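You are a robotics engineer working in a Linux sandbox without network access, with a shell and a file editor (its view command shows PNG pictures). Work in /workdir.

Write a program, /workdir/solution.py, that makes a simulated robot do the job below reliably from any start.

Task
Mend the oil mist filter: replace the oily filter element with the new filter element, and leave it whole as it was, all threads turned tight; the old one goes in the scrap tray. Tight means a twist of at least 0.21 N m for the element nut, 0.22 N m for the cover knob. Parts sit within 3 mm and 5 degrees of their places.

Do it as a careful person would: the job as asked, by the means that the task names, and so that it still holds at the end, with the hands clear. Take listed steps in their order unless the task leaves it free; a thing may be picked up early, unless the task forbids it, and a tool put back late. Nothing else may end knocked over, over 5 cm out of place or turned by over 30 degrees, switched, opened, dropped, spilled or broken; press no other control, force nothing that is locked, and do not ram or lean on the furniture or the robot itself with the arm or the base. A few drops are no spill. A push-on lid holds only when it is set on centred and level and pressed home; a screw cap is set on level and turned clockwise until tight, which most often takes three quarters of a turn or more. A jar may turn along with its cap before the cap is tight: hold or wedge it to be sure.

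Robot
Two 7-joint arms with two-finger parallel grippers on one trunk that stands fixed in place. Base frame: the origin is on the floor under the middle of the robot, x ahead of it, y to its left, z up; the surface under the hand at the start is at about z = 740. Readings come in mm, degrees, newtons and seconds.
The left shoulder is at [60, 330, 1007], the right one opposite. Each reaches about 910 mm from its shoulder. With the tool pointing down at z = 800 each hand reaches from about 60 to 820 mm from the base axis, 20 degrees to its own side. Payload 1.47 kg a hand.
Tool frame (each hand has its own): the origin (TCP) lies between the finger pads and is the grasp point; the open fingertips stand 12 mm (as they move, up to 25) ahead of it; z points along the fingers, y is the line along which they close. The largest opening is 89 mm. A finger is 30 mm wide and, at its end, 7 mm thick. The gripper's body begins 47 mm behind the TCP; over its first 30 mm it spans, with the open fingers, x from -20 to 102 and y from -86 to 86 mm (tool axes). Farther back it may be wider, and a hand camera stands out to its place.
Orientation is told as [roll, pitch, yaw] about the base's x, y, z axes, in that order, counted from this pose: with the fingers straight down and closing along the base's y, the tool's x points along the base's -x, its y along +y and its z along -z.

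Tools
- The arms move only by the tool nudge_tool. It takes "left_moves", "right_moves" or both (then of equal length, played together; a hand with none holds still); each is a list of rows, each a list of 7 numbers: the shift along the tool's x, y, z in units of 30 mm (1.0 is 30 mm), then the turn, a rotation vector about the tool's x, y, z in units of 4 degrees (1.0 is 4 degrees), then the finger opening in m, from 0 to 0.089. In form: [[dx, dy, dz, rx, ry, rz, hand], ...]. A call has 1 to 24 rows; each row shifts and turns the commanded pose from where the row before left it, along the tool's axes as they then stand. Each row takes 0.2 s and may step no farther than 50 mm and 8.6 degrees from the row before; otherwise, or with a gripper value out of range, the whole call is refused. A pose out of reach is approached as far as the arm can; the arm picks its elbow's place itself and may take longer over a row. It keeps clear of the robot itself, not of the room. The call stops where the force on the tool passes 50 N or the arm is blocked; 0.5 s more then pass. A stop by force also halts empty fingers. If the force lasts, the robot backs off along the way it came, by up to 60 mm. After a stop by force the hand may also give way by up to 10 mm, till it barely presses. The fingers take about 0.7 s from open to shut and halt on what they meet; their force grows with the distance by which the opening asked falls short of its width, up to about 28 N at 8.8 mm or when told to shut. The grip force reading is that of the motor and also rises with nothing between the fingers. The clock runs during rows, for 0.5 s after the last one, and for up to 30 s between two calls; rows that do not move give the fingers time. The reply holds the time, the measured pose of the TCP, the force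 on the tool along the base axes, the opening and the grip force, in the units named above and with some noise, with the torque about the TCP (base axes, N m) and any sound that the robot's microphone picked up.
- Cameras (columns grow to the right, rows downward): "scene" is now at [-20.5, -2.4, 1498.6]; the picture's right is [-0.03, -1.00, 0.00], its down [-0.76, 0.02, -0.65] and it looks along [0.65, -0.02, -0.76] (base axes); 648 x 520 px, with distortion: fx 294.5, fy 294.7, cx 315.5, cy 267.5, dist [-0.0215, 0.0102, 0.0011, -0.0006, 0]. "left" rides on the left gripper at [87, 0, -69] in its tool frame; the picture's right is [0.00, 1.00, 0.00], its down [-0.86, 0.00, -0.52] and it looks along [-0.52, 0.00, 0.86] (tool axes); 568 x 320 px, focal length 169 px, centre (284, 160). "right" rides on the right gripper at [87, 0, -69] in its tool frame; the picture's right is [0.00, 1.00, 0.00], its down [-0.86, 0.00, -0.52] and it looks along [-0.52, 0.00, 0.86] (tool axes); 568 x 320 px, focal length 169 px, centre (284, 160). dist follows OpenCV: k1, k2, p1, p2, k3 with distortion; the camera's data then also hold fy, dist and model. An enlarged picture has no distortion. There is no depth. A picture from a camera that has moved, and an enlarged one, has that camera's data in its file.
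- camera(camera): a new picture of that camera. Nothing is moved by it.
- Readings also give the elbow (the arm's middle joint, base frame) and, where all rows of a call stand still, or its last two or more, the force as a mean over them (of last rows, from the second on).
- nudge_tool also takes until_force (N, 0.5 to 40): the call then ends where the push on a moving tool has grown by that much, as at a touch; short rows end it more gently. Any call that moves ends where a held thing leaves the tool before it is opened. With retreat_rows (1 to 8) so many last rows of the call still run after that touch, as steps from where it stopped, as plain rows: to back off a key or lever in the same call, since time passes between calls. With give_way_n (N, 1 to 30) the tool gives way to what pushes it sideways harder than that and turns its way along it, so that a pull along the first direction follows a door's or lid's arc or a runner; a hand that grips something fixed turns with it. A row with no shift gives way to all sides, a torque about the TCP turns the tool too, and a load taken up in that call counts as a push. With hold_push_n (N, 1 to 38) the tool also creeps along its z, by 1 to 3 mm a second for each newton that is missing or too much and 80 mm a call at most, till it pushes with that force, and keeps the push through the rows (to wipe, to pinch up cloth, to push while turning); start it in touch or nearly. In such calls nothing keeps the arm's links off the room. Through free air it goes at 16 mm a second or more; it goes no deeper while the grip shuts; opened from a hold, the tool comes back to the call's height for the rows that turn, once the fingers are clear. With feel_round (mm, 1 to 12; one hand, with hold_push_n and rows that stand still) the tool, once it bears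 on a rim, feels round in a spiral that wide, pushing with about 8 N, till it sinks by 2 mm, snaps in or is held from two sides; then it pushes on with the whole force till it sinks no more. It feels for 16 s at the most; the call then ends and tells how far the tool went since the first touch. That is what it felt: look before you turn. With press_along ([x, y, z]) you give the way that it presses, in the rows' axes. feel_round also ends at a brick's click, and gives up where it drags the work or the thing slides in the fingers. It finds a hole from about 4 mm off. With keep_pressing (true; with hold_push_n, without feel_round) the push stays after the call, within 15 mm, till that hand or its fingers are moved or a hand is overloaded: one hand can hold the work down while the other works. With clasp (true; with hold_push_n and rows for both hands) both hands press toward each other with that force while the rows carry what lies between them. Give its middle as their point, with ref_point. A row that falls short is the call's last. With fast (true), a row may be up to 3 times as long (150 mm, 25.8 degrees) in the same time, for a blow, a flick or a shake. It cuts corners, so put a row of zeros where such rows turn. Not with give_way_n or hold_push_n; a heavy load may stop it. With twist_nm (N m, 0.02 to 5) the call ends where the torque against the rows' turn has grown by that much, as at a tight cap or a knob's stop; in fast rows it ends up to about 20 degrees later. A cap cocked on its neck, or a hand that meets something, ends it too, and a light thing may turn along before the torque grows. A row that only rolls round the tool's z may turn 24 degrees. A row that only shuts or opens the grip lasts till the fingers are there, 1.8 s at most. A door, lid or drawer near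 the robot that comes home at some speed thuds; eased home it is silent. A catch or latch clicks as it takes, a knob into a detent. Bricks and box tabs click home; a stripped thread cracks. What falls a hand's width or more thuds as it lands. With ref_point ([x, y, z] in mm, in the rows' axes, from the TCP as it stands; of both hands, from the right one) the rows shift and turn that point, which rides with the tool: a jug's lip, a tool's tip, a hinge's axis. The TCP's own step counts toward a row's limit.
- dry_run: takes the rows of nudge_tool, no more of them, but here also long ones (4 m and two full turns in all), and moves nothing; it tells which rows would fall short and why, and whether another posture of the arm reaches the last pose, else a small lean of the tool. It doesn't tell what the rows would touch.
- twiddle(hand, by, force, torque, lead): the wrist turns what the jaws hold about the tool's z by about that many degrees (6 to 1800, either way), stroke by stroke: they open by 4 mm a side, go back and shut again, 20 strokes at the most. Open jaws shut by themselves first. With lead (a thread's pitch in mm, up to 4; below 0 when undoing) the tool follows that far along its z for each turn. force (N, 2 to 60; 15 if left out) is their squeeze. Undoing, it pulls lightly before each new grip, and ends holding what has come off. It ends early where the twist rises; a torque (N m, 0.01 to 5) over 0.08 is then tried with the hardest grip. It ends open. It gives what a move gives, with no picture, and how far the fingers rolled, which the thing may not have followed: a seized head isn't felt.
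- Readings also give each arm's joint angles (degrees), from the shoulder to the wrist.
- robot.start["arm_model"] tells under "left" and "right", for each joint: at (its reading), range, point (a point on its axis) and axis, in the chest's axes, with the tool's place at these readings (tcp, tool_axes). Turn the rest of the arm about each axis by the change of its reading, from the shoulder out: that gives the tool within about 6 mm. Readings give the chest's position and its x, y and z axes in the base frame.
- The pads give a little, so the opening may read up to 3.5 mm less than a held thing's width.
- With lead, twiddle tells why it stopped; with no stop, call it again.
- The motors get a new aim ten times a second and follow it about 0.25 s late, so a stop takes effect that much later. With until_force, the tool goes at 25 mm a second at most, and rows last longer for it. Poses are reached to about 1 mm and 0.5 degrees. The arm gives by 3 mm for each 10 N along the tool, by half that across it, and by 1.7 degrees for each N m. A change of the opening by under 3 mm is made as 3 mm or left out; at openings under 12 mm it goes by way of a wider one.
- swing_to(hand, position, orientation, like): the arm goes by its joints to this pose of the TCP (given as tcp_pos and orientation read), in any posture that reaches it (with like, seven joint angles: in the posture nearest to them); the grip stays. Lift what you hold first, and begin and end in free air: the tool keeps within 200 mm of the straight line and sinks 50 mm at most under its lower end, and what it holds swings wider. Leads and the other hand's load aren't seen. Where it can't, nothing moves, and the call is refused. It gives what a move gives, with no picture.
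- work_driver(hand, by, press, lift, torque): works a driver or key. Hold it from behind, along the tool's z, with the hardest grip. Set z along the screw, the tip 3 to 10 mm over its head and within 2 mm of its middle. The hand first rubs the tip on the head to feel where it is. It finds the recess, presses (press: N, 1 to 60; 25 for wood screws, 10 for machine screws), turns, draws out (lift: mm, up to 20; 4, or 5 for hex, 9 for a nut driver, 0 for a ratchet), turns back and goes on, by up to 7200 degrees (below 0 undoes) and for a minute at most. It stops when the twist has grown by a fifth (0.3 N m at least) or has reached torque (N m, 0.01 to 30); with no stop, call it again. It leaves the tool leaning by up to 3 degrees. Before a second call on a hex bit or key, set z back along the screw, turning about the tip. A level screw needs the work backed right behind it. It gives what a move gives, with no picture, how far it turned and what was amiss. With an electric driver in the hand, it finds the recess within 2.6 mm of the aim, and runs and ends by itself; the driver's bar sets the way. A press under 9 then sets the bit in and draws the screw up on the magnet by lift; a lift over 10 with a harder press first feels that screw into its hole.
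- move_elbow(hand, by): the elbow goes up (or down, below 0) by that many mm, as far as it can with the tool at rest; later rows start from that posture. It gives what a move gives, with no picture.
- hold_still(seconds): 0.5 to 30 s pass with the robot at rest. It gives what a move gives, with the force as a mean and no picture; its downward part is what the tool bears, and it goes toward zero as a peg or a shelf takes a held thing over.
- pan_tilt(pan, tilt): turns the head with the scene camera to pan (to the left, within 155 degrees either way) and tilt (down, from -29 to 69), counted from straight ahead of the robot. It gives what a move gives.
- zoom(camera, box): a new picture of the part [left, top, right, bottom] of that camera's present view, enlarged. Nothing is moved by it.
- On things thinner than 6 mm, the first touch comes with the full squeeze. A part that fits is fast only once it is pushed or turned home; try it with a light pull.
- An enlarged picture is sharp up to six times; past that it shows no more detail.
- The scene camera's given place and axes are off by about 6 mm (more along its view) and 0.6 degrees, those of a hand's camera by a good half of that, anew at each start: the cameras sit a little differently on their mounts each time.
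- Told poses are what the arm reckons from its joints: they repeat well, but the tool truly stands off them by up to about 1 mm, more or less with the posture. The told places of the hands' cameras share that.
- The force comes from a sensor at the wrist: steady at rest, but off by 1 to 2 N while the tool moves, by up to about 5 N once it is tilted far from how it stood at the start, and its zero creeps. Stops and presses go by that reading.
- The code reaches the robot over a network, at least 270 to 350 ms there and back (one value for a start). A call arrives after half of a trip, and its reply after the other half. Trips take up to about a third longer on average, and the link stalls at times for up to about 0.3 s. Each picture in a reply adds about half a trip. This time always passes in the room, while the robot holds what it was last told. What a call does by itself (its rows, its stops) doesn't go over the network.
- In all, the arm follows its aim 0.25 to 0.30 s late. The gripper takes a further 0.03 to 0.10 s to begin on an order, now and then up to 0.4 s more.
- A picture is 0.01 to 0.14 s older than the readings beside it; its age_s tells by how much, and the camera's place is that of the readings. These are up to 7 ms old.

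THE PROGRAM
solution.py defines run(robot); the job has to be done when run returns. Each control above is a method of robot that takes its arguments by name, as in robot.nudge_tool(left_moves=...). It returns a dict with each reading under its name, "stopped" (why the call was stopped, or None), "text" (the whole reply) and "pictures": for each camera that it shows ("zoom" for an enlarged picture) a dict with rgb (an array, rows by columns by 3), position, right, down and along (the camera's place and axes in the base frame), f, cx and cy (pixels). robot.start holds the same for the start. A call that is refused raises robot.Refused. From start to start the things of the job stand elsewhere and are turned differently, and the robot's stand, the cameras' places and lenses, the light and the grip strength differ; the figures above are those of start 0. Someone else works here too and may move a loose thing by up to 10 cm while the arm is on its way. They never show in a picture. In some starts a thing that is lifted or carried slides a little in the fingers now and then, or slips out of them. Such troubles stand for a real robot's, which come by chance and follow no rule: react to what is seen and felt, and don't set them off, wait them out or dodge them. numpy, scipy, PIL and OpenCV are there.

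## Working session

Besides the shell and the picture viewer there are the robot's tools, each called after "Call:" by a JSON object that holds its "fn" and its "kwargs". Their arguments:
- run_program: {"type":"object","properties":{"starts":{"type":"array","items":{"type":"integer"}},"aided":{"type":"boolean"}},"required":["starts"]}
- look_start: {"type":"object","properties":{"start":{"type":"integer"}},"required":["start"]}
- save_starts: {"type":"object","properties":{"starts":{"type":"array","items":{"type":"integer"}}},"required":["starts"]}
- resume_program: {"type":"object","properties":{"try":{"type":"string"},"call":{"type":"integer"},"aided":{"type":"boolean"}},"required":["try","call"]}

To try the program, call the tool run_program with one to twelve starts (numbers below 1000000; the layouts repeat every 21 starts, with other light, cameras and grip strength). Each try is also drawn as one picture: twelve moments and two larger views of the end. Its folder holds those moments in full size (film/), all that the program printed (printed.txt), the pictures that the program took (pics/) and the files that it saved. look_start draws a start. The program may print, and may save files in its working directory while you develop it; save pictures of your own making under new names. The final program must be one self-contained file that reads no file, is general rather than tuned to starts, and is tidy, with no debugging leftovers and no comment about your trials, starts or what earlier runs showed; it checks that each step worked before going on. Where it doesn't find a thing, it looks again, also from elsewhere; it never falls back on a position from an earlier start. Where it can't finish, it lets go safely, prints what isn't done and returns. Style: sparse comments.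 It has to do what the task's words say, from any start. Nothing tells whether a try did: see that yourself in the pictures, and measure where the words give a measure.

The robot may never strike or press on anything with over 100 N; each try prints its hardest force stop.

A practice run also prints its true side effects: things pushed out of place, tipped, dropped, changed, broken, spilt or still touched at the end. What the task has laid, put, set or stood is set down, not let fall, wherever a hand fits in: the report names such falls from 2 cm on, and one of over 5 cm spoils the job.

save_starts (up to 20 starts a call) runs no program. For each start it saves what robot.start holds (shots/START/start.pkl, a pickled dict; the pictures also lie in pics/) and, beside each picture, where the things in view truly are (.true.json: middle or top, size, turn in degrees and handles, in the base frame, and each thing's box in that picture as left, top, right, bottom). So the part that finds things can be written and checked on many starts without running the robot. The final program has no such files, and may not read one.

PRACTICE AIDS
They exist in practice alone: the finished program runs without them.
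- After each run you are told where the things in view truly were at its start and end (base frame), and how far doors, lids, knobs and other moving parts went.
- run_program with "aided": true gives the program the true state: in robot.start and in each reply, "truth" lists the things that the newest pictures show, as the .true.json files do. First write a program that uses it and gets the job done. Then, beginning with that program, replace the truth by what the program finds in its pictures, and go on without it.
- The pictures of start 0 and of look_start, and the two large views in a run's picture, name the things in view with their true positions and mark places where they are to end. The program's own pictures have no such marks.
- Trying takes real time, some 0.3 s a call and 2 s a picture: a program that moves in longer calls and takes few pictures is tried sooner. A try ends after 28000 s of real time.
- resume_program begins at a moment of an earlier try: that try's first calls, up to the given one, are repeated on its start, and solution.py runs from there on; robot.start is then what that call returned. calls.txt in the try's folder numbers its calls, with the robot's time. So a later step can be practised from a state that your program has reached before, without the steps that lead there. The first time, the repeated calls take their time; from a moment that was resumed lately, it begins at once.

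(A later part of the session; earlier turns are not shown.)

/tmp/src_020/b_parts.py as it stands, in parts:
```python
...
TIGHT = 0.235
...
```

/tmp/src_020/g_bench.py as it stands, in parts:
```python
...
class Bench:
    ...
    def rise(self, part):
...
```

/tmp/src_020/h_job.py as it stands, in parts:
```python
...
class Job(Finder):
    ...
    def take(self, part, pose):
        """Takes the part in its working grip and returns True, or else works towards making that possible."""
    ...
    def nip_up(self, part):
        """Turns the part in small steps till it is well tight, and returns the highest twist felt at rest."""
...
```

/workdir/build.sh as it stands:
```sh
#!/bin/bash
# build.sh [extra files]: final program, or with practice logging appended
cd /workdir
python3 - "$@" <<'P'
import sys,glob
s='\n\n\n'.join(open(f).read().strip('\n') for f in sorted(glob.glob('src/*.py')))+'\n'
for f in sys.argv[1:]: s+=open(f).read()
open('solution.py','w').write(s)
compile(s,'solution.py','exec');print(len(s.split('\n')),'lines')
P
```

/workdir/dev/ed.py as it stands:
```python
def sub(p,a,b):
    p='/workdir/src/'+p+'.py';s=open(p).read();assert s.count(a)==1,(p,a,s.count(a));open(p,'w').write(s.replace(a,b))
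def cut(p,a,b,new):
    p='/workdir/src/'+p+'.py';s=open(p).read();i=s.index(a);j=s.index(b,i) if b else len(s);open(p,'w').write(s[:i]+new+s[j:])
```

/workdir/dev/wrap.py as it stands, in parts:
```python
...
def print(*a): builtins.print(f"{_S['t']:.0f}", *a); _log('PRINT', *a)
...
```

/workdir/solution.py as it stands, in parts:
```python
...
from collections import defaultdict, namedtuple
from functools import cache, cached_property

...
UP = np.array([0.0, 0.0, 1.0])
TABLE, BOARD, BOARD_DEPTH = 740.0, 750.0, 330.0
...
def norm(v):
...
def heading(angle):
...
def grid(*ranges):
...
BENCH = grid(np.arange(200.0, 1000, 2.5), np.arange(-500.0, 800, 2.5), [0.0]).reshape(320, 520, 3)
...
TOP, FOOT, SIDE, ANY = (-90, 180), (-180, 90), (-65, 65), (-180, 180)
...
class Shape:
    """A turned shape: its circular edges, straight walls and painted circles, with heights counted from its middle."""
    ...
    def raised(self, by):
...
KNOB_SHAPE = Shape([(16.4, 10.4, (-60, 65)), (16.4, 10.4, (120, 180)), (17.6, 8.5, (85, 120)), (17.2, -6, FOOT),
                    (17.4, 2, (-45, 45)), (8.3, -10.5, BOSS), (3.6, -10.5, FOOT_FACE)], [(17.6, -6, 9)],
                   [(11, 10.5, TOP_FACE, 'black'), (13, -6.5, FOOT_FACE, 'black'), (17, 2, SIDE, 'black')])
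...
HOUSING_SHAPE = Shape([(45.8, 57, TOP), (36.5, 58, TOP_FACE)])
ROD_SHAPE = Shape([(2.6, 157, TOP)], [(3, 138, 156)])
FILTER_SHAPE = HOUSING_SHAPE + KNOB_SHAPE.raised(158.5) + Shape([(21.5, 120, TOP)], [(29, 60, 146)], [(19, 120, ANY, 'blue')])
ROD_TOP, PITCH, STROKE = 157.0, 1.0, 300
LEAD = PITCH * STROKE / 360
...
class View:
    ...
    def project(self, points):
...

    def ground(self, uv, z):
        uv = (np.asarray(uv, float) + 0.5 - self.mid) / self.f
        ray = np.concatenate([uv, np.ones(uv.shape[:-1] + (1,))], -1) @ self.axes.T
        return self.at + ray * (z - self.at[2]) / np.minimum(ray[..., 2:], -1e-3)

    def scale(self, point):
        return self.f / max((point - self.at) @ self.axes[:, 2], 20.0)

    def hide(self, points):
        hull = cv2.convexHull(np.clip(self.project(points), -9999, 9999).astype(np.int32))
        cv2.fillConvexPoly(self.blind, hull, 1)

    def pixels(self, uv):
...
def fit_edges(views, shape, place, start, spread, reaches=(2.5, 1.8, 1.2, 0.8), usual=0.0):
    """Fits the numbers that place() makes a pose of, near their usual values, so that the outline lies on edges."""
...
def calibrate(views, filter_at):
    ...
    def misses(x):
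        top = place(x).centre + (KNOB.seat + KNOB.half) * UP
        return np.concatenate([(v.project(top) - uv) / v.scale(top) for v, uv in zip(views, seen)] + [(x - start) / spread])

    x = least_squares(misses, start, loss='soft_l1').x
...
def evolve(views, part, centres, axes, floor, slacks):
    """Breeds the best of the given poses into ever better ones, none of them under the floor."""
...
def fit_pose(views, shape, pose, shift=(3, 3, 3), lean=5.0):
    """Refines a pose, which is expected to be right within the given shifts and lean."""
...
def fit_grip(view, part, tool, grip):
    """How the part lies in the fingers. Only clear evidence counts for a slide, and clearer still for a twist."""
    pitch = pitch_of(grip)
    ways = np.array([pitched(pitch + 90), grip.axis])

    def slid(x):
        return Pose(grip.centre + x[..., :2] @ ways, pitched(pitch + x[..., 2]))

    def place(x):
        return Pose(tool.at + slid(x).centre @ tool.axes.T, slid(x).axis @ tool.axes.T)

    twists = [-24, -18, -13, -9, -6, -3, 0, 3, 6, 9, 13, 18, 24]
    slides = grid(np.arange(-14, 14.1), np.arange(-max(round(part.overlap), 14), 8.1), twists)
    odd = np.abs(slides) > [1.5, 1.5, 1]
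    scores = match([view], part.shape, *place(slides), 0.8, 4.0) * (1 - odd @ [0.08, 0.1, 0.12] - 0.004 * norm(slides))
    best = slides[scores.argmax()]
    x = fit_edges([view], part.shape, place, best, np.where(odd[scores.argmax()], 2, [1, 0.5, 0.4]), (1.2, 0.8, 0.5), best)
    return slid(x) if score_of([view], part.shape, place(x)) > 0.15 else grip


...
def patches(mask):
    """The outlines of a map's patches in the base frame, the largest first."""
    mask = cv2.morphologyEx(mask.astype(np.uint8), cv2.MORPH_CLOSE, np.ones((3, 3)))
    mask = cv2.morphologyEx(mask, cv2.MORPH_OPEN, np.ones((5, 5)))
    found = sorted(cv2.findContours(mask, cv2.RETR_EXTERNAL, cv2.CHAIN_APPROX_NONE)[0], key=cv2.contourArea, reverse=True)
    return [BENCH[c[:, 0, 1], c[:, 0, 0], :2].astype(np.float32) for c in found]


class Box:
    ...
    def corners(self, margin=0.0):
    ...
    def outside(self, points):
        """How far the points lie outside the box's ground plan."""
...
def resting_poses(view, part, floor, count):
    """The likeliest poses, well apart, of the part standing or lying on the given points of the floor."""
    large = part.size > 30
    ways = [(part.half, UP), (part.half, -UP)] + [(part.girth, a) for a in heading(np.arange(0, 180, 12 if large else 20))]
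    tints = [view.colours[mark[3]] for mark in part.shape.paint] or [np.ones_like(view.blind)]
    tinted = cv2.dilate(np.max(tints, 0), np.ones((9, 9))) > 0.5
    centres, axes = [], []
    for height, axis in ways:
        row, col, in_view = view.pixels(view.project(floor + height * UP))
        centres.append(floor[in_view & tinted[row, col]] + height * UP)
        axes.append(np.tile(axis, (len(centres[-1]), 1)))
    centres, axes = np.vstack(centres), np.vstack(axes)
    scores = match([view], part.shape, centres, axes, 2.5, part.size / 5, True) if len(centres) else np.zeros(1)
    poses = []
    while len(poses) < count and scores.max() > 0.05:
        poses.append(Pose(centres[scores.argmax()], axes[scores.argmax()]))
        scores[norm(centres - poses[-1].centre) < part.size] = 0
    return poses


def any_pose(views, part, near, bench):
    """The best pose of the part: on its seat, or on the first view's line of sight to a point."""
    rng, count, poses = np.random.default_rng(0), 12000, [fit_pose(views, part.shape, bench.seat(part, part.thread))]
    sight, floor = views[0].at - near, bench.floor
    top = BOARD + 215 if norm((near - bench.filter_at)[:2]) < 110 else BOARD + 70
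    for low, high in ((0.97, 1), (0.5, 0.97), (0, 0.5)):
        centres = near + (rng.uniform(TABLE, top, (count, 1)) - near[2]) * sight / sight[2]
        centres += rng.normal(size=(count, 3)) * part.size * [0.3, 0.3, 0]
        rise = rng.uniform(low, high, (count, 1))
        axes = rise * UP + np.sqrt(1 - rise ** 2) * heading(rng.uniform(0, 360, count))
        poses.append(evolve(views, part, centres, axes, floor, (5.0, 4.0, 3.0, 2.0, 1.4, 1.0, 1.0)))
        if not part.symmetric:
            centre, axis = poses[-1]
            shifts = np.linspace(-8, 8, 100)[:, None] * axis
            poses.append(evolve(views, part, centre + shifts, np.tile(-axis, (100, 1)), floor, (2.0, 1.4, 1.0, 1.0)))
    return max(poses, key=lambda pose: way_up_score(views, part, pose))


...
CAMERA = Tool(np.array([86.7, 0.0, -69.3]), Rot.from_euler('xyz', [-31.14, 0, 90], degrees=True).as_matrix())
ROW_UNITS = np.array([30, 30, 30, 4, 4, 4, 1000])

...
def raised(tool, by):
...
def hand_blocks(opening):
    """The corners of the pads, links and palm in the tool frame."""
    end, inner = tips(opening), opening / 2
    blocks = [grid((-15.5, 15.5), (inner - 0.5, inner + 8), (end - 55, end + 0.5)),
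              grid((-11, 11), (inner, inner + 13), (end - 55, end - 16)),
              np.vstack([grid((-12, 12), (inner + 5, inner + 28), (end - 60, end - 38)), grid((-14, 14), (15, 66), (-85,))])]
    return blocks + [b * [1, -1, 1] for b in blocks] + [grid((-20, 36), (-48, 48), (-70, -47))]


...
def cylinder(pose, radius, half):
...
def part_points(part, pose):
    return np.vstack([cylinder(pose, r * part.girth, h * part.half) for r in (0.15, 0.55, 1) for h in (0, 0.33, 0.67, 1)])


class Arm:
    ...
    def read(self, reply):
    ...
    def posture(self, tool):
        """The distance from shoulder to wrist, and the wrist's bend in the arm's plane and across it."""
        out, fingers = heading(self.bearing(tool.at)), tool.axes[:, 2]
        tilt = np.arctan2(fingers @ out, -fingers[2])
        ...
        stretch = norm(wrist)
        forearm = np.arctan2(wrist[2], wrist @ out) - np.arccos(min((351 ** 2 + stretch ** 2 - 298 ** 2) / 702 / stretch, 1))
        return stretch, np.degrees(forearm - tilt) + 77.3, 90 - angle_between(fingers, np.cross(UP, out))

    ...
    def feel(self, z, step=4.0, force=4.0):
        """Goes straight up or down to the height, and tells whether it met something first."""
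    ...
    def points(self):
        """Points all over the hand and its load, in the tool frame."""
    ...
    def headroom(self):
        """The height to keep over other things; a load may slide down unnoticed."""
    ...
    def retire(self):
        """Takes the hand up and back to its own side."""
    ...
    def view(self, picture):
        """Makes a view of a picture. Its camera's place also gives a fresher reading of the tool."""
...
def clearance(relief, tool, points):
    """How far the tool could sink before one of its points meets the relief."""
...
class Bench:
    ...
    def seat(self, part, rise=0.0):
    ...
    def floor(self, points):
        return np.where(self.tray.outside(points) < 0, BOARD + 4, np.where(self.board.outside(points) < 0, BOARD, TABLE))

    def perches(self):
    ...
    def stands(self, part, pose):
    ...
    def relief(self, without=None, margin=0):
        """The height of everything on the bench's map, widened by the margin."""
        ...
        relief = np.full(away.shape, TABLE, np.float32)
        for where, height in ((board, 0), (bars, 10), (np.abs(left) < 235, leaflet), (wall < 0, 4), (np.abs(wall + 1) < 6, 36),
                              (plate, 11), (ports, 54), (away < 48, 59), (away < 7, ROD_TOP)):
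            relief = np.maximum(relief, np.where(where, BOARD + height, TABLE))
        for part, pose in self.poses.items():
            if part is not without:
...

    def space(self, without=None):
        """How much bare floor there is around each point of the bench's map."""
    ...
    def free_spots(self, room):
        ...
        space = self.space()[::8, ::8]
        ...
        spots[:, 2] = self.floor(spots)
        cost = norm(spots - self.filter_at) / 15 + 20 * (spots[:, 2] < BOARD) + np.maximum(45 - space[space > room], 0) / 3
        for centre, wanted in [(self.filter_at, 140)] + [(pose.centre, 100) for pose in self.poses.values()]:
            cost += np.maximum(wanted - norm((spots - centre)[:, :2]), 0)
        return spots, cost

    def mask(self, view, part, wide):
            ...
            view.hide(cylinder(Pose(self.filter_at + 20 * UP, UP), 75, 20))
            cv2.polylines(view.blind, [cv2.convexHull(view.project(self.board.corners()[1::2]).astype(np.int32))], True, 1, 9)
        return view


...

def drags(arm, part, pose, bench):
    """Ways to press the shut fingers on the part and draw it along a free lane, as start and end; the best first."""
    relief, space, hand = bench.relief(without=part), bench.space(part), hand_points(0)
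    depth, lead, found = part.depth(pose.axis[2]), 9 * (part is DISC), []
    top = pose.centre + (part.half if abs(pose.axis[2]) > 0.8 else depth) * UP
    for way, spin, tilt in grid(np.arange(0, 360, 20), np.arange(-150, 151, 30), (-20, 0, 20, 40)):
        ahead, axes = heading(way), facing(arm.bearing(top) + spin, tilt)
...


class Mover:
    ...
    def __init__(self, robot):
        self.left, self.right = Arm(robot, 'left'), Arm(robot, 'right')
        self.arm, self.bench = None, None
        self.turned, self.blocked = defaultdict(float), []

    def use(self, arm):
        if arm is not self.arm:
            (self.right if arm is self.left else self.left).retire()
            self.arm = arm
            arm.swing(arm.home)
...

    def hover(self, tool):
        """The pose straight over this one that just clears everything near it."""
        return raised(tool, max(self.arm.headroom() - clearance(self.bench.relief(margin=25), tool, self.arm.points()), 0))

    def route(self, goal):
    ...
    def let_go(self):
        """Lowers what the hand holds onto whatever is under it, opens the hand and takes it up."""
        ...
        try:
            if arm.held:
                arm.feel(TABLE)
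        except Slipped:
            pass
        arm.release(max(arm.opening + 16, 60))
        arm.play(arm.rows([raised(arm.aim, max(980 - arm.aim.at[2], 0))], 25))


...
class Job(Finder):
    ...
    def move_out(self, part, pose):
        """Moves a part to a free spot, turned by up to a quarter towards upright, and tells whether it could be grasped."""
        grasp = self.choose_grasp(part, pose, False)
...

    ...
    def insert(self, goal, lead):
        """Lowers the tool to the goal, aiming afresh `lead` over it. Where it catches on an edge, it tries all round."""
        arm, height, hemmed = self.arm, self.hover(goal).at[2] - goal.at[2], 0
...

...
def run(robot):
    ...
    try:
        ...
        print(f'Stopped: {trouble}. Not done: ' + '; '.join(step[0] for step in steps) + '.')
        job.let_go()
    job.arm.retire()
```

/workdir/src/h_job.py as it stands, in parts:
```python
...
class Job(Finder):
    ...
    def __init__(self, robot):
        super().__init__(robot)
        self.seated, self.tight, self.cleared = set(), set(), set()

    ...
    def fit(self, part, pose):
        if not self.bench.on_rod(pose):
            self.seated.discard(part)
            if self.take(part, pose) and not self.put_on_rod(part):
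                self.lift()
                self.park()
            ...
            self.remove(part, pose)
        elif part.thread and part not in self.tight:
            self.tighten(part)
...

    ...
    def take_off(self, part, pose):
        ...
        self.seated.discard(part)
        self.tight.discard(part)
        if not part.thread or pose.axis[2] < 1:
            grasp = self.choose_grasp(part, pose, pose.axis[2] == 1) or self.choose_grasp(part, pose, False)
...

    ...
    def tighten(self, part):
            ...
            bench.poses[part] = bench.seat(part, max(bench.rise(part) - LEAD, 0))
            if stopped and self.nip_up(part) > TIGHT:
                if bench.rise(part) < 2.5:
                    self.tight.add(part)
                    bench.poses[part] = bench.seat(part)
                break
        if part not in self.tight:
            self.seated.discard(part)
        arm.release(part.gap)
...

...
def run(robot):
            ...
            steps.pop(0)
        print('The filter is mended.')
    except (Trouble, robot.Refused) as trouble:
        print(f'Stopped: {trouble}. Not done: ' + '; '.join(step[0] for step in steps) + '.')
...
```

```bash
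cd /workdir && cat > /tmp/e1.py <<'P'
exec(open('/workdir/dev/ed.py').read())
sub('b_parts', """FILTER_SHAPE = HOUSING_SHAPE + KNOB_SHAPE.raised(158.5) + Shape([(21.5, 120, TOP)], [(29, 60, 146)], [(19, 120, ANY, 'blue')])
""", """FILTER_SHAPE = (HOUSING_SHAPE + KNOB_SHAPE.raised(158.5)
                + Shape([(21.5, 120, TOP)], [(29, 60, 146)], [(19, 120, ANY, 'blue')]))
""")
cut('c_view', "    def ground(self, uv, z):", "    def scale(self, point):", "")
sub('c_view', """    def hide(self, points):
        hull = cv2.convexHull(np.clip(self.project(points), -9999, 9999).astype(np.int32))
        cv2.fillConvexPoly(self.blind, hull, 1)
""", """    def hull(self, points):
        return cv2.convexHull(np.clip(self.project(points), -9999, 9999).astype(np.int32))

    def hide(self, points):
        cv2.fillConvexPoly(self.blind, self.hull(points), 1)
""")
sub('g_bench', """            cv2.polylines(view.blind, [cv2.convexHull(view.project(self.board.corners()[1::2]).astype(np.int32))], True, 1, 9)
""", """            cv2.polylines(view.blind, [view.hull(self.board.corners()[1::2])], True, 1, 9)
""")
sub('d_find', """        return np.concatenate([(v.project(top) - uv) / v.scale(top) for v, uv in zip(views, seen)] + [(x - start) / spread])
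""", """        errors = [(view.project(top) - uv) / view.scale(top) for view, uv in zip(views, seen)]
        return np.concatenate([*errors, (x - start) / spread])
""")
sub('d_find', """    best = slides[scores.argmax()]
    x = fit_edges([view], part.shape, place, best, np.where(odd[scores.argmax()], 2, [1, 0.5, 0.4]), (1.2, 0.8, 0.5), best)
""", """    best, spread = slides[scores.argmax()], np.where(odd[scores.argmax()], 2, [1, 0.5, 0.4])
    x = fit_edges([view], part.shape, place, best, spread, (1.2, 0.8, 0.5), best)
""")
sub('d_find', """    found = sorted(cv2.findContours(mask, cv2.RETR_EXTERNAL, cv2.CHAIN_APPROX_NONE)[0], key=cv2.contourArea, reverse=True)
    return [BENCH[c[:, 0, 1], c[:, 0, 0], :2].astype(np.float32) for c in found]
""", """    contours, _ = cv2.findContours(mask, cv2.RETR_EXTERNAL, cv2.CHAIN_APPROX_NONE)
    contours = sorted(contours, key=cv2.contourArea, reverse=True)
    return [BENCH[c[:, 0, 1], c[:, 0, 0], :2].astype(np.float32) for c in contours]
""")
sub('d_find', """    large = part.size > 30
    ways = [(part.half, UP), (part.half, -UP)] + [(part.girth, a) for a in heading(np.arange(0, 180, 12 if large else 20))]
""", """    lying = heading(np.arange(0, 180, 12 if part.size > 30 else 20))
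    ways = [(part.half, UP), (part.half, -UP)] + [(part.girth, axis) for axis in lying]
""")
sub('d_find', """    rng, count, poses = np.random.default_rng(0), 12000, [fit_pose(views, part.shape, bench.seat(part, part.thread))]
    sight, floor = views[0].at - near, bench.floor
""", """    rng, count, sight = np.random.default_rng(0), 12000, views[0].at - near
    poses = [fit_pose(views, part.shape, bench.seat(part, part.thread))]
""")
sub('d_find', "centres, axes, floor, (5.0, 4.0,", "centres, axes, bench.support, (5.0, 4.0,")
sub('d_find', """            centre, axis = poses[-1]
            shifts = np.linspace(-8, 8, 100)[:, None] * axis
            poses.append(evolve(views, part, centre + shifts, np.tile(-axis, (100, 1)), floor, (2.0, 1.4, 1.0, 1.0)))
""", """            centre, axis = poses[-1]
            centres, flipped = centre + np.linspace(-8, 8, 100)[:, None] * axis, np.tile(-axis, (100, 1))
            poses.append(evolve(views, part, centres, flipped, bench.support, (2.0, 1.4, 1.0, 1.0)))
""")
sub('e_hand', """    blocks = [grid((-15.5, 15.5), (inner - 0.5, inner + 8), (end - 55, end + 0.5)),
              grid((-11, 11), (inner, inner + 13), (end - 55, end - 16)),
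              np.vstack([grid((-12, 12), (inner + 5, inner + 28), (end - 60, end - 38)), grid((-14, 14), (15, 66), (-85,))])]
    return blocks + [b * [1, -1, 1] for b in blocks] + [grid((-20, 36), (-48, 48), (-70, -47))]
""", """    pad = grid((-15.5, 15.5), (inner - 0.5, inner + 8), (end - 55, end + 0.5))
    back = grid((-11, 11), (inner, inner + 13), (end - 55, end - 16))
    knuckle = grid((-12, 12), (inner + 5, inner + 28), (end - 60, end - 38))
    finger = [pad, back, np.vstack([knuckle, grid((-14, 14), (15, 66), (-85,))])]
    return finger + [block * [1, -1, 1] for block in finger] + [grid((-20, 36), (-48, 48), (-70, -47))]
""")
sub('e_hand', """    return np.vstack([cylinder(pose, r * part.girth, h * part.half) for r in (0.15, 0.55, 1) for h in (0, 0.33, 0.67, 1)])
""", """    shares = grid((0.15, 0.55, 1), (0, 0.33, 0.67, 1))
    return np.vstack([cylinder(pose, r * part.girth, h * part.half) for r, h in shares])
""")
sub('f_arm', """        forearm = np.arctan2(wrist[2], wrist @ out) - np.arccos(min((351 ** 2 + stretch ** 2 - 298 ** 2) / 702 / stretch, 1))
""", """        crook = np.arccos(min((FOREARM ** 2 + stretch ** 2 - UPPER_ARM ** 2) / (2 * FOREARM * stretch), 1))
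        forearm = np.arctan2(wrist[2], wrist @ out) - crook
""")
sub('e_hand', "ROW_UNITS = ", "UPPER_ARM, FOREARM = 298.0, 351.0\nROW_UNITS = ")
sub('g_bench', """        return np.where(self.tray.outside(points) < 0, BOARD + 4, np.where(self.board.outside(points) < 0, BOARD, TABLE))
""", """        return np.select([self.tray.outside(points) < 0, self.board.outside(points) < 0], [BOARD + 4, BOARD], TABLE)

    def support(self, points):
        \"\"\"The lowest that a part can rest at these points: the floor, or the top of the housing.\"\"\"
        return np.where(norm((points - self.filter_at)[..., :2]) < 30, BOARD + 52, self.floor(points))
""")
sub('g_bench', """        for where, height in ((board, 0), (bars, 10), (np.abs(left) < 235, leaflet), (wall < 0, 4), (np.abs(wall + 1) < 6, 36),
                              (plate, 11), (ports, 54), (away < 48, 59), (away < 7, ROD_TOP)):
""", """        for where, height in ((board, 0), (bars, 10), (np.abs(left) < 235, leaflet),
                              (wall < 0, 4), (np.abs(wall + 1) < 6, 36),
                              (plate, 11), (ports, 54), (away < 48, 59), (away < 7, ROD_TOP)):
""")
sub('g_bench', """        cost = norm(spots - self.filter_at) / 15 + 20 * (spots[:, 2] < BOARD) + np.maximum(45 - space[space > room], 0) / 3
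""", """        cost = norm(spots - self.filter_at) / 15 + 20 * (spots[:, 2] < BOARD)
        cost += np.maximum(45 - space[space > room], 0) / 3
""")
sub('g_bench', "\n\n\n\n\ndef drags", "\n\n\ndef drags")
sub('h_job', """        return raised(tool, max(self.arm.headroom() - clearance(self.bench.relief(margin=25), tool, self.arm.points()), 0))
""", """        gap = clearance(self.bench.relief(margin=25), tool, self.arm.points())
        return raised(tool, max(self.arm.headroom() - gap, 0))
""")
sub('h_job', "Moves a part to a free spot, turned by up to a quarter towards upright, and tells whether it could be grasped.", "Moves a part to a free spot, turned by up to a quarter towards upright. Tells whether it was in reach.")
sub('h_job', "Lowers the tool to the goal, aiming afresh `lead` over it. Where it catches on an edge, it tries all round.", "Lowers the tool to the goal, aiming afresh `lead` over it. If it catches on an edge, it tries all round.")
sub('h_job', "self.arm, self.bench = None, None", "self.arm, self.bench = self.right, None")
sub('h_job', "            (self.right if arm is self.left else self.left).retire()\n", "            self.arm.retire()\n")
sub('h_job', """        try:
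            if arm.held:
                arm.feel(TABLE)
        except Slipped:
            pass
""", """        if arm.held:
            with suppress(Slipped):
                arm.feel(TABLE)
""")
sub('h_job', """        job.let_go()
    job.arm.retire()
""", """        job.let_go()
    with suppress(Trouble, robot.Refused):
        job.arm.retire()
""")
sub('a_head', "from functools", "from contextlib import suppress\nfrom functools")
P
python3 /tmp/e1.py && ./build.sh && awk 'length>120{print FILENAME": "FNR": "length}' src/*.py; head -c 200 solution.py
```

```text
1572 lines
"""Replaces the element of the oil mist filter. Lengths are in mm, angles in degrees, poses in the base frame."""
from collections import defaultdict, namedtuple
from contextlib import suppress
from f
```

```bash
cd /workdir && python3 - <<'P'
import numpy as np, runpy
g=runpy.run_path('solution.py')
Box,Bench=g['Box'],g['Bench']
b=Box(np.float32([[400,-200],[730,-200],[730,500],[400,500]]),740,750); t=Box(np.float32([[500,-150],[600,-150],[600,-30],[500,-30]]),750,785)
B=Bench(np.array([590,180,750.]),b,t,np.ones((320,520),bool))
for p in ([550,-90,0],[590,180,0],[300,0,0]): print(B.floor(np.array(p,float)),B.support(np.array(p,float)))
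print(B.floor(g['BENCH']).shape,B.support(np.zeros((5,3))),B.relief().max(),B.stands(g['NUT'],g['Pose'](np.array([450,100,758.]),g['UP'])))
print(g['hand_points'](30).shape,g['part_points'](g['NUT'],g['Pose'](np.zeros(3),g['UP'])).shape)
P
cp -r src /tmp/src_021; cp solution.py /tmp/solution_021.py
```

```text
754.0 754.0
750.0 802.0
740.0 740.0
(320, 520) [740. 740. 740. 740. 740.] 1015.0 True
(2487, 3) (432, 3)
```

Call:
{"fn": "run_program", "kwargs": {"starts": [20,1001,2002,3003,4004,5005,6006,7007,8008,9009,10010,11011]}}

```text
start 20: the program ran to its end; ended at 882 s after 413 calls; force stops 0; side effects: none; picture: runs/021_start20/film.png
truly, at the start (base frame, mm): new filter element middle [739.0, 19.0, 780.0], turned -30.0 degrees; pressure disc middle [640.0, 130.0, 866.0], turned -90.0 degrees; filter cover middle [640.0, 130.0, 850.0], turned -90.0 degrees; element nut middle [640.0, 130.0, 878.0], turned -90.0 degrees; cover knob middle [640.0, 130.0, 908.0], turned -90.0 degrees; oily filter element middle [640.0, 130.0, 832.0], turned -90.0 degrees; scrap top [585.0, -140.0, 754.0], turned -90.0 degrees
truly, at the end (base frame, mm): new filter element middle [639.0, 130.0, 832.0], turned -28.0 degrees; pressure disc middle [639.0, 130.0, 866.0], turned -90.0 degrees; filter cover middle [639.0, 130.0, 850.0], turned -91.0 degrees; element nut middle [640.0, 130.0, 878.0], turned 19.0 degrees; cover knob middle [640.0, 130.0, 908.0], turned 104.0 degrees; oily filter element middle [583.0, -138.0, 784.0], turned -51.0 degrees; scrap top [585.0, -140.0, 754.0], turned -90.0 degrees
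The filter is mended.

start 1001: the program ran to its end; ended at 904 s after 425 calls; force stops 0; side effects: none; picture: runs/021_start1001/film.png
truly, at the start (base frame, mm): new filter element middle [662.0, 0.0, 780.0], turned 12.0 degrees; pressure disc middle [640.0, 130.0, 866.0], turned -90.0 degrees; filter cover middle [640.0, 130.0, 850.0], turned -90.0 degrees; element nut middle [640.0, 130.0, 878.0], turned -90.0 degrees; cover knob middle [640.0, 130.0, 908.0], turned -90.0 degrees; oily filter element middle [640.0, 130.0, 832.0], turned -90.0 degrees; scrap top [585.0, -140.0, 754.0], turned -90.0 degrees; mist filter housing middle [640.0, 130.0, 828.0], turned -90.0 degrees; scrap tray middle [585.0, -140.0, 767.0], turned -90.0 degrees
truly, at the end (base frame, mm): new filter element middle [640.0, 130.0, 832.0], turned 21.0 degrees; pressure disc middle [640.0, 130.0, 866.0], turned -90.0 degrees; filter cover middle [640.0, 130.0, 850.0], turned -90.0 degrees; element nut middle [640.0, 130.0, 878.0], turned -7.0 degrees; cover knob middle [640.0, 130.0, 908.0], turned 103.0 degrees; oily filter element middle [586.0, -140.0, 784.0], turned -52.0 degrees; scrap top [585.0, -140.0, 754.0], turned -90.0 degrees
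The filter is mended.

start 2002: the program ran to its end; ended at 914 s after 441 calls; force stops 0; side effects: none; picture: runs/021_start2002/film.png
truly, at the start (base frame, mm): new filter element middle [729.0, -124.0, 780.0], turned 20.0 degrees; pressure disc middle [590.0, 80.0, 866.0], turned -90.0 degrees; filter cover middle [590.0, 80.0, 850.0], turned -90.0 degrees; element nut middle [590.0, 80.0, 878.0], turned -90.0 degrees; cover knob middle [590.0, 80.0, 908.0], turned -90.0 degrees; oily filter element middle [590.0, 80.0, 832.0], turned -90.0 degrees; scrap top [539.0, -106.0, 754.0], turned -73.0 degrees; scrap tray middle [539.0, -106.0, 767.0], turned -73.0 degrees; mist filter housing middle [590.0, 80.0, 828.0], turned -90.0 degrees
truly, at the end (base frame, mm): new filter element middle [590.0, 80.0, 832.0], turned 25.0 degrees; pressure disc middle [590.0, 81.0, 866.0], turned -90.0 degrees; filter cover middle [589.0, 81.0, 850.0], turned -91.0 degrees; element nut middle [590.0, 80.0, 878.0], turned 34.0 degrees; cover knob middle [590.0, 80.0, 908.0], turned 99.0 degrees; oily filter element middle [539.0, -104.0, 784.0], turned 178.0 degrees; scrap top [539.0, -106.0, 754.0], turned -73.0 degrees
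The filter is mended.

start 3003: the program ran to its end; ended at 902 s after 425 calls; force stops 0; side effects: none; picture: runs/021_start3003/film.png
truly, at the start (base frame, mm): new filter element middle [687.0, -18.0, 780.0], turned 30.0 degrees; pressure disc middle [590.0, 180.0, 866.0], turned -90.0 degrees; filter cover middle [590.0, 180.0, 850.0], turned -90.0 degrees; element nut middle [590.0, 180.0, 878.0], turned -90.0 degrees; cover knob middle [590.0, 180.0, 908.0], turned -90.0 degrees; oily filter element middle [590.0, 180.0, 832.0], turned -90.0 degrees; scrap top [535.0, -90.0, 754.0], turned -90.0 degrees; scrap tray middle [535.0, -90.0, 767.0], turned -90.0 degrees; mist filter housing middle [590.0, 180.0, 828.0], turned -90.0 degrees
truly, at the end (base frame, mm): new filter element middle [589.0, 180.0, 832.0], turned 43.0 degrees; pressure disc middle [589.0, 180.0, 866.0], turned -90.0 degrees; filter cover middle [589.0, 179.0, 850.0], turned -90.0 degrees; element nut middle [589.0, 180.0, 878.0], turned 28.0 degrees; cover knob middle [589.0, 180.0, 908.0], turned 111.0 degrees; oily filter element middle [536.0, -89.0, 784.0], turned -130.0 degrees; scrap top [535.0, -90.0, 754.0], turned -90.0 degrees
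The filter is mended.

start 4004: the program ran to its end; ended at 969 s after 450 calls; force stops 0; side effects: none; picture: runs/021_start4004/film.png
truly, at the start (base frame, mm): new filter element middle [662.0, 0.0, 780.0], turned 12.0 degrees; pressure disc middle [640.0, 130.0, 866.0], turned -90.0 degrees; filter cover middle [640.0, 130.0, 850.0], turned -90.0 degrees; element nut middle [640.0, 130.0, 878.0], turned -90.0 degrees; cover knob middle [640.0, 130.0, 908.0], turned -90.0 degrees; oily filter element middle [640.0, 130.0, 832.0], turned -90.0 degrees; scrap top [585.0, -140.0, 754.0], turned -90.0 degrees; scrap tray middle [585.0, -140.0, 767.0], turned -90.0 degrees; mist filter housing middle [640.0, 130.0, 828.0], turned -90.0 degrees
truly, at the end (base frame, mm): new filter element middle [639.0, 131.0, 832.0], turned 21.0 degrees; pressure disc middle [640.0, 131.0, 866.0], turned -90.0 degrees; filter cover middle [639.0, 131.0, 850.0], turned -90.0 degrees; element nut middle [639.0, 131.0, 878.0], turned -52.0 degrees; cover knob middle [639.0, 131.0, 908.0], turned 100.0 degrees; oily filter element middle [586.0, -139.0, 784.0], turned -52.0 degrees; scrap top [585.0, -140.0, 754.0], turned -90.0 degrees
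The filter is mended.

start 5005: the program ran to its end; ended at 926 s after 433 calls; force stops 0; side effects: none; picture: runs/021_start5005/film.png
truly, at the start (base frame, mm): new filter element middle [729.0, -124.0, 780.0], turned 20.0 degrees; pressure disc middle [590.0, 80.0, 866.0], turned -90.0 degrees; filter cover middle [590.0, 80.0, 850.0], turned -90.0 degrees; element nut middle [590.0, 80.0, 878.0], turned -90.0 degrees; cover knob middle [590.0, 80.0, 908.0], turned -90.0 degrees; oily filter element middle [590.0, 80.0, 832.0], turned -90.0 degrees; scrap top [539.0, -106.0, 754.0], turned -73.0 degrees; mist filter housing middle [590.0, 80.0, 828.0], turned -90.0 degrees; scrap tray middle [539.0, -106.0, 767.0], turned -73.0 degrees
truly, at the end (base frame, mm): new filter element middle [589.0, 81.0, 832.0], turned -1.0 degrees; pressure disc middle [589.0, 80.0, 866.0], turned -89.0 degrees; filter cover middle [589.0, 80.0, 850.0], turned -91.0 degrees; element nut middle [589.0, 80.0, 878.0], turned 150.0 degrees; cover knob middle [589.0, 80.0, 908.0], turned 98.0 degrees; oily filter element middle [539.0, -105.0, 784.0], turned -122.0 degrees; scrap top [539.0, -106.0, 754.0], turned -73.0 degrees
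The filter is mended.

start 6006: the program ran to its end; ended at 907 s after 435 calls; force stops 0; side effects: none; picture: runs/021_start6006/film.png
truly, at the start (base frame, mm): new filter element middle [687.0, -18.0, 780.0], turned 30.0 degrees; pressure disc middle [590.0, 180.0, 866.0], turned -90.0 degrees; filter cover middle [590.0, 180.0, 850.0], turned -90.0 degrees; element nut middle [590.0, 180.0, 878.0], turned -90.0 degrees; cover knob middle [590.0, 180.0, 908.0], turned -90.0 degrees; oily filter element middle [590.0, 180.0, 832.0], turned -90.0 degrees; scrap top [535.0, -90.0, 754.0], turned -90.0 degrees; scrap tray middle [535.0, -90.0, 767.0], turned -90.0 degrees
truly, at the end (base frame, mm): new filter element middle [589.0, 181.0, 832.0], turned 43.0 degrees; pressure disc middle [589.0, 181.0, 866.0], turned -91.0 degrees; filter cover middle [590.0, 180.0, 850.0], turned -90.0 degrees; element nut middle [589.0, 180.0, 878.0], turned 162.0 degrees; cover knob middle [589.0, 180.0, 908.0], turned 106.0 degrees; oily filter element middle [536.0, -88.0, 784.0], turned 170.0 degrees; scrap top [535.0, -90.0, 754.0], turned -90.0 degrees
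The filter is mended.

start 7007: the program ran to its end; ended at 965 s after 460 calls; force stops 0; side effects: none; picture: runs/021_start7007/film.png
truly, at the start (base frame, mm): new filter element middle [662.0, 0.0, 780.0], turned 12.0 degrees; pressure disc middle [640.0, 130.0, 866.0], turned -90.0 degrees; filter cover middle [640.0, 130.0, 850.0], turned -90.0 degrees; element nut middle [640.0, 130.0, 878.0], turned -90.0 degrees; cover knob middle [640.0, 130.0, 908.0], turned -90.0 degrees; oily filter element middle [640.0, 130.0, 832.0], turned -90.0 degrees; scrap top [585.0, -140.0, 754.0], turned -90.0 degrees
truly, at the end (base frame, mm): new filter element middle [640.0, 130.0, 832.0], turned 21.0 degrees; pressure disc middle [639.0, 130.0, 866.0], turned -90.0 degrees; filter cover middle [639.0, 130.0, 850.0], turned -91.0 degrees; element nut middle [640.0, 130.0, 878.0], turned -4.0 degrees; cover knob middle [640.0, 130.0, 908.0], turned 45.0 degrees; oily filter element middle [589.0, -140.0, 784.0], turned -52.0 degrees; scrap top [585.0, -140.0, 754.0], turned -90.0 degrees
The filter is mended.

start 8008: the program ran to its end; ended at 1006 s after 484 calls; force stops 0; side effects: none; picture: runs/021_start8008/film.png
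truly, at the start (base frame, mm): new filter element middle [729.0, -124.0, 780.0], turned 20.0 degrees; pressure disc middle [590.0, 80.0, 866.0], turned -90.0 degrees; filter cover middle [590.0, 80.0, 850.0], turned -90.0 degrees; element nut middle [590.0, 80.0, 878.0], turned -90.0 degrees; cover knob middle [590.0, 80.0, 908.0], turned -90.0 degrees; oily filter element middle [590.0, 80.0, 832.0], turned -90.0 degrees; scrap top [539.0, -106.0, 754.0], turned -73.0 degrees; mist filter housing middle [590.0, 80.0, 828.0], turned -90.0 degrees; scrap tray middle [539.0, -106.0, 767.0], turned -73.0 degrees
truly, at the end (base frame, mm): new filter element middle [589.0, 81.0, 832.0], turned -1.0 degrees; pressure disc middle [590.0, 81.0, 866.0], turned -114.0 degrees; filter cover middle [589.0, 81.0, 850.0], turned -112.0 degrees; element nut middle [590.0, 81.0, 878.0], turned 170.0 degrees; cover knob middle [590.0, 81.0, 908.0], turned 116.0 degrees; oily filter element middle [541.0, -105.0, 784.0], turned -98.0 degrees; scrap top [539.0, -105.0, 754.0], turned -73.0 degrees
pressure disc: it slipped out of the fingers
oily element: it slipped out of the fingers
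The filter is mended.

start 9009: the program ran to its end; ended at 896 s after 417 calls; force stops 0; side effects: none; picture: runs/021_start9009/film.png
truly, at the start (base frame, mm): new filter element middle [687.0, -18.0, 780.0], turned 30.0 degrees; pressure disc middle [590.0, 180.0, 866.0], turned -90.0 degrees; filter cover middle [590.0, 180.0, 850.0], turned -90.0 degrees; element nut middle [590.0, 180.0, 878.0], turned -90.0 degrees; cover knob middle [590.0, 180.0, 908.0], turned -90.0 degrees; oily filter element middle [590.0, 180.0, 832.0], turned -90.0 degrees; scrap top [535.0, -90.0, 754.0], turned -90.0 degrees
truly, at the end (base frame, mm): new filter element middle [589.0, 181.0, 832.0], turned 43.0 degrees; pressure disc middle [590.0, 180.0, 866.0], turned -90.0 degrees; filter cover middle [589.0, 180.0, 850.0], turned -90.0 degrees; element nut middle [590.0, 181.0, 878.0], turned 71.0 degrees; cover knob middle [590.0, 181.0, 908.0], turned 107.0 degrees; oily filter element middle [534.0, -90.0, 784.0], turned -130.0 degrees; scrap top [535.0, -90.0, 754.0], turned -90.0 degrees
The filter is mended.

start 10010: the program ran to its end; ended at 914 s after 423 calls; force stops 0; side effects: none; picture: runs/021_start10010/film.png
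truly, at the start (base frame, mm): new filter element middle [662.0, 0.0, 780.0], turned 12.0 degrees; pressure disc middle [640.0, 130.0, 866.0], turned -90.0 degrees; filter cover middle [640.0, 130.0, 850.0], turned -90.0 degrees; element nut middle [640.0, 130.0, 878.0], turned -90.0 degrees; cover knob middle [640.0, 130.0, 908.0], turned -90.0 degrees; oily filter element middle [640.0, 130.0, 832.0], turned -90.0 degrees; scrap top [585.0, -140.0, 754.0], turned -90.0 degrees
truly, at the end (base frame, mm): new filter element middle [639.0, 130.0, 832.0], turned 21.0 degrees; pressure disc middle [639.0, 130.0, 866.0], turned -90.0 degrees; filter cover middle [639.0, 129.0, 850.0], turned -89.0 degrees; element nut middle [640.0, 130.0, 878.0], turned -8.0 degrees; cover knob middle [640.0, 130.0, 908.0], turned 107.0 degrees; oily filter element middle [584.0, -140.0, 784.0], turned -52.0 degrees; scrap top [585.0, -140.0, 754.0], turned -90.0 degrees
The filter is mended.

start 11011: the program ran to its end; ended at 918 s after 423 calls; force stops 0; side effects: none; picture: runs/021_start11011/film.png
truly, at the start (base frame, mm): new filter element middle [729.0, -124.0, 780.0], turned 20.0 degrees; pressure disc middle [590.0, 80.0, 866.0], turned -90.0 degrees; filter cover middle [590.0, 80.0, 850.0], turned -90.0 degrees; element nut middle [590.0, 80.0, 878.0], turned -90.0 degrees; cover knob middle [590.0, 80.0, 908.0], turned -90.0 degrees; oily filter element middle [590.0, 80.0, 832.0], turned -90.0 degrees; scrap top [539.0, -106.0, 754.0], turned -73.0 degrees; mist filter housing middle [590.0, 80.0, 828.0], turned -90.0 degrees; scrap tray middle [539.0, -106.0, 767.0], turned -73.0 degrees; mist filter kit board middle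 [620.0, 80.0, 749.0], turned -90.0 degrees
truly, at the end (base frame, mm): new filter element middle [590.0, 81.0, 832.0], turned -2.0 degrees; pressure disc middle [590.0, 80.0, 866.0], turned -90.0 degrees; filter cover middle [589.0, 80.0, 850.0], turned -90.0 degrees; element nut middle [590.0, 80.0, 878.0], turned 129.0 degrees; cover knob middle [590.0, 80.0, 908.0], turned 105.0 degrees; oily filter element middle [539.0, -105.0, 784.0], turned 179.0 degrees; scrap top [539.0, -106.0, 754.0], turned -73.0 degrees
The filter is mended.
```

View /workdir/runs/021_start8008/film.png

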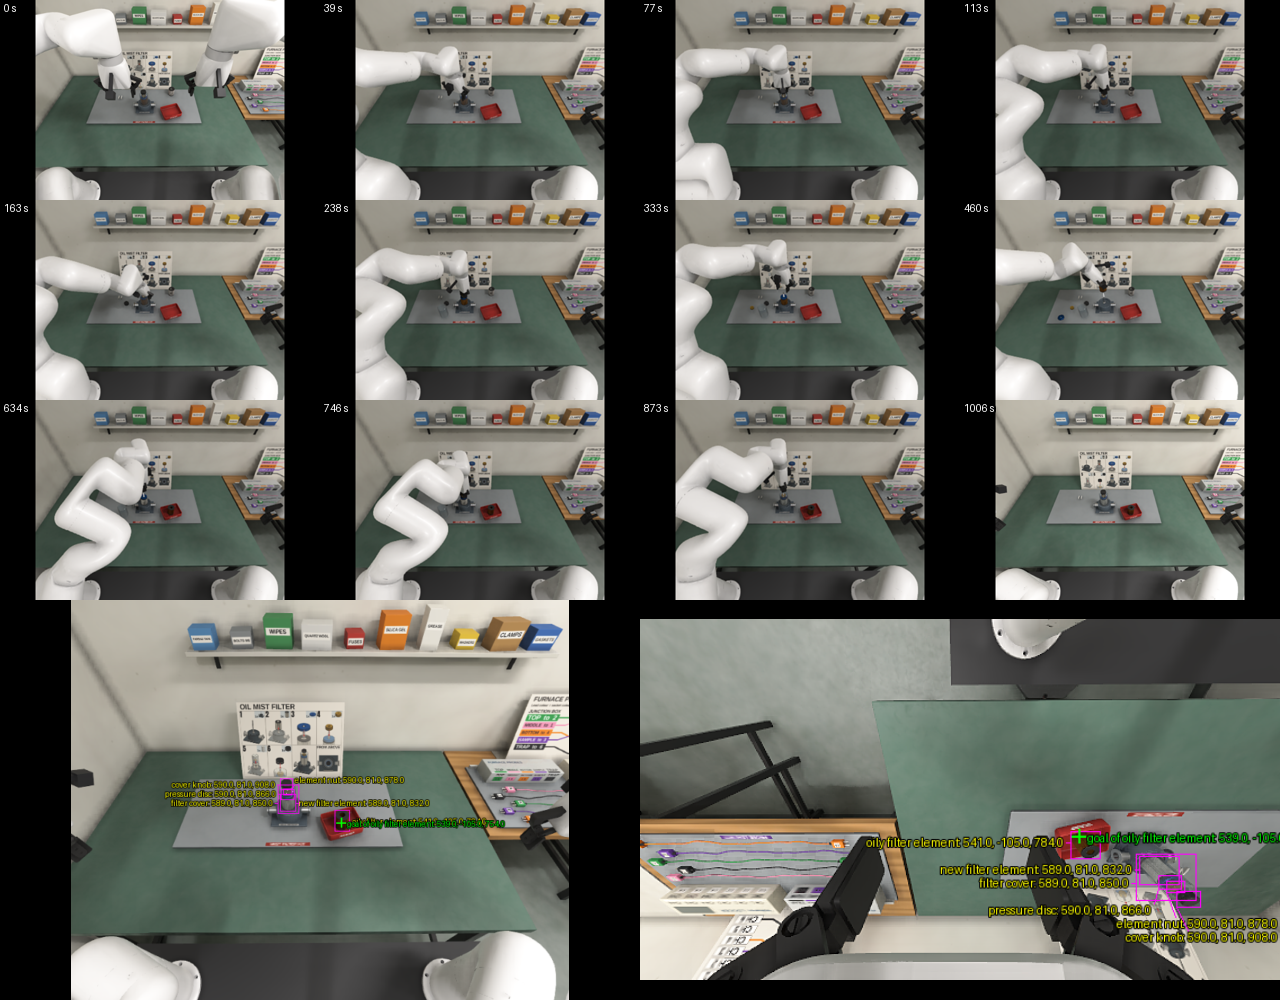

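```bash
cd /workdir && ls runs/021_start8008/pics | wc -l && ls runs/021_start8008/pics | tail -12 && ls runs/021_start8008/film && tail -5 runs/021_start8008/calls.txt | cut -c1-200; grep -n -i "left the tool" runs/021_start8008/calls.txt | cut -c1-200
```

```text
156
466_zoom.json
466_zoom.png
470_zoom.json
470_zoom.png
481_zoom.json
481_zoom.png
483_zoom.json
483_zoom.png
501_zoom.json
501_zoom.png
538_zoom.json
538_zoom.png
00_0s.png
01_39s.png
02_77s.png
03_113s.png
04_163s.png
05_238s.png
06_333s.png
07_460s.png
08_634s.png
09_746s.png
10_873s.png
11_1006s.png
480 997.9 s nudge_tool
481 1000.6 s nudge_tool
482 1000.9 s zoom
483 1002.3 s nudge_tool
484 1005.9 s nudge_tool
```

```bash
cd /workdir && cat > /tmp/e2.py <<'P'
exec(open('/workdir/dev/ed.py').read())
sub('h_job', "self.seated, self.tight, self.cleared = set(), set(), set()", "self.seated, self.cleared, self.twists = set(), set(), {}")
sub('h_job', "elif part.thread and part not in self.tight:", "elif part.thread and part not in self.twists:")
sub('h_job', "        self.tight.discard(part)\n", "        self.twists.pop(part, None)\n")
sub('h_job', """            if stopped and self.nip_up(part) > TIGHT:
                if bench.rise(part) < 2.5:
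                    self.tight.add(part)
                    bench.poses[part] = bench.seat(part)
                break
        if part not in self.tight:
""", """            twist = self.nip_up(part) if stopped else 0
            if twist > TIGHT:
                if bench.rise(part) < 2.5:
                    self.twists[part] = twist
                    bench.poses[part] = bench.seat(part)
                break
        if part not in self.twists:
""")
sub('h_job', """        print('The filter is mended.')
""", """        twists = ', '.join(f'{part.name} {twist:.2f} N m' for part, twist in job.twists.items())
        print(f'The filter is mended. Tightened: {twists}.')
""")
sub('h_job', """            self.seated.discard(part)
            if self.take(part, pose)""", """            self.seated.discard(part)
            self.twists.pop(part, None)
            if self.take(part, pose)""")
P
python3 /tmp/e2.py && grep -n "self.tight\b" src/*.py; ./build.sh dev/wrap.py; python3 -c "
print([(s,s%21) for s in range(2101,2113)])"
```

```text
1656 lines
[(2101, 1), (2102, 2), (2103, 3), (2104, 4), (2105, 5), (2106, 6), (2107, 7), (2108, 8), (2109, 9), (2110, 10), (2111, 11), (2112, 12)]
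```

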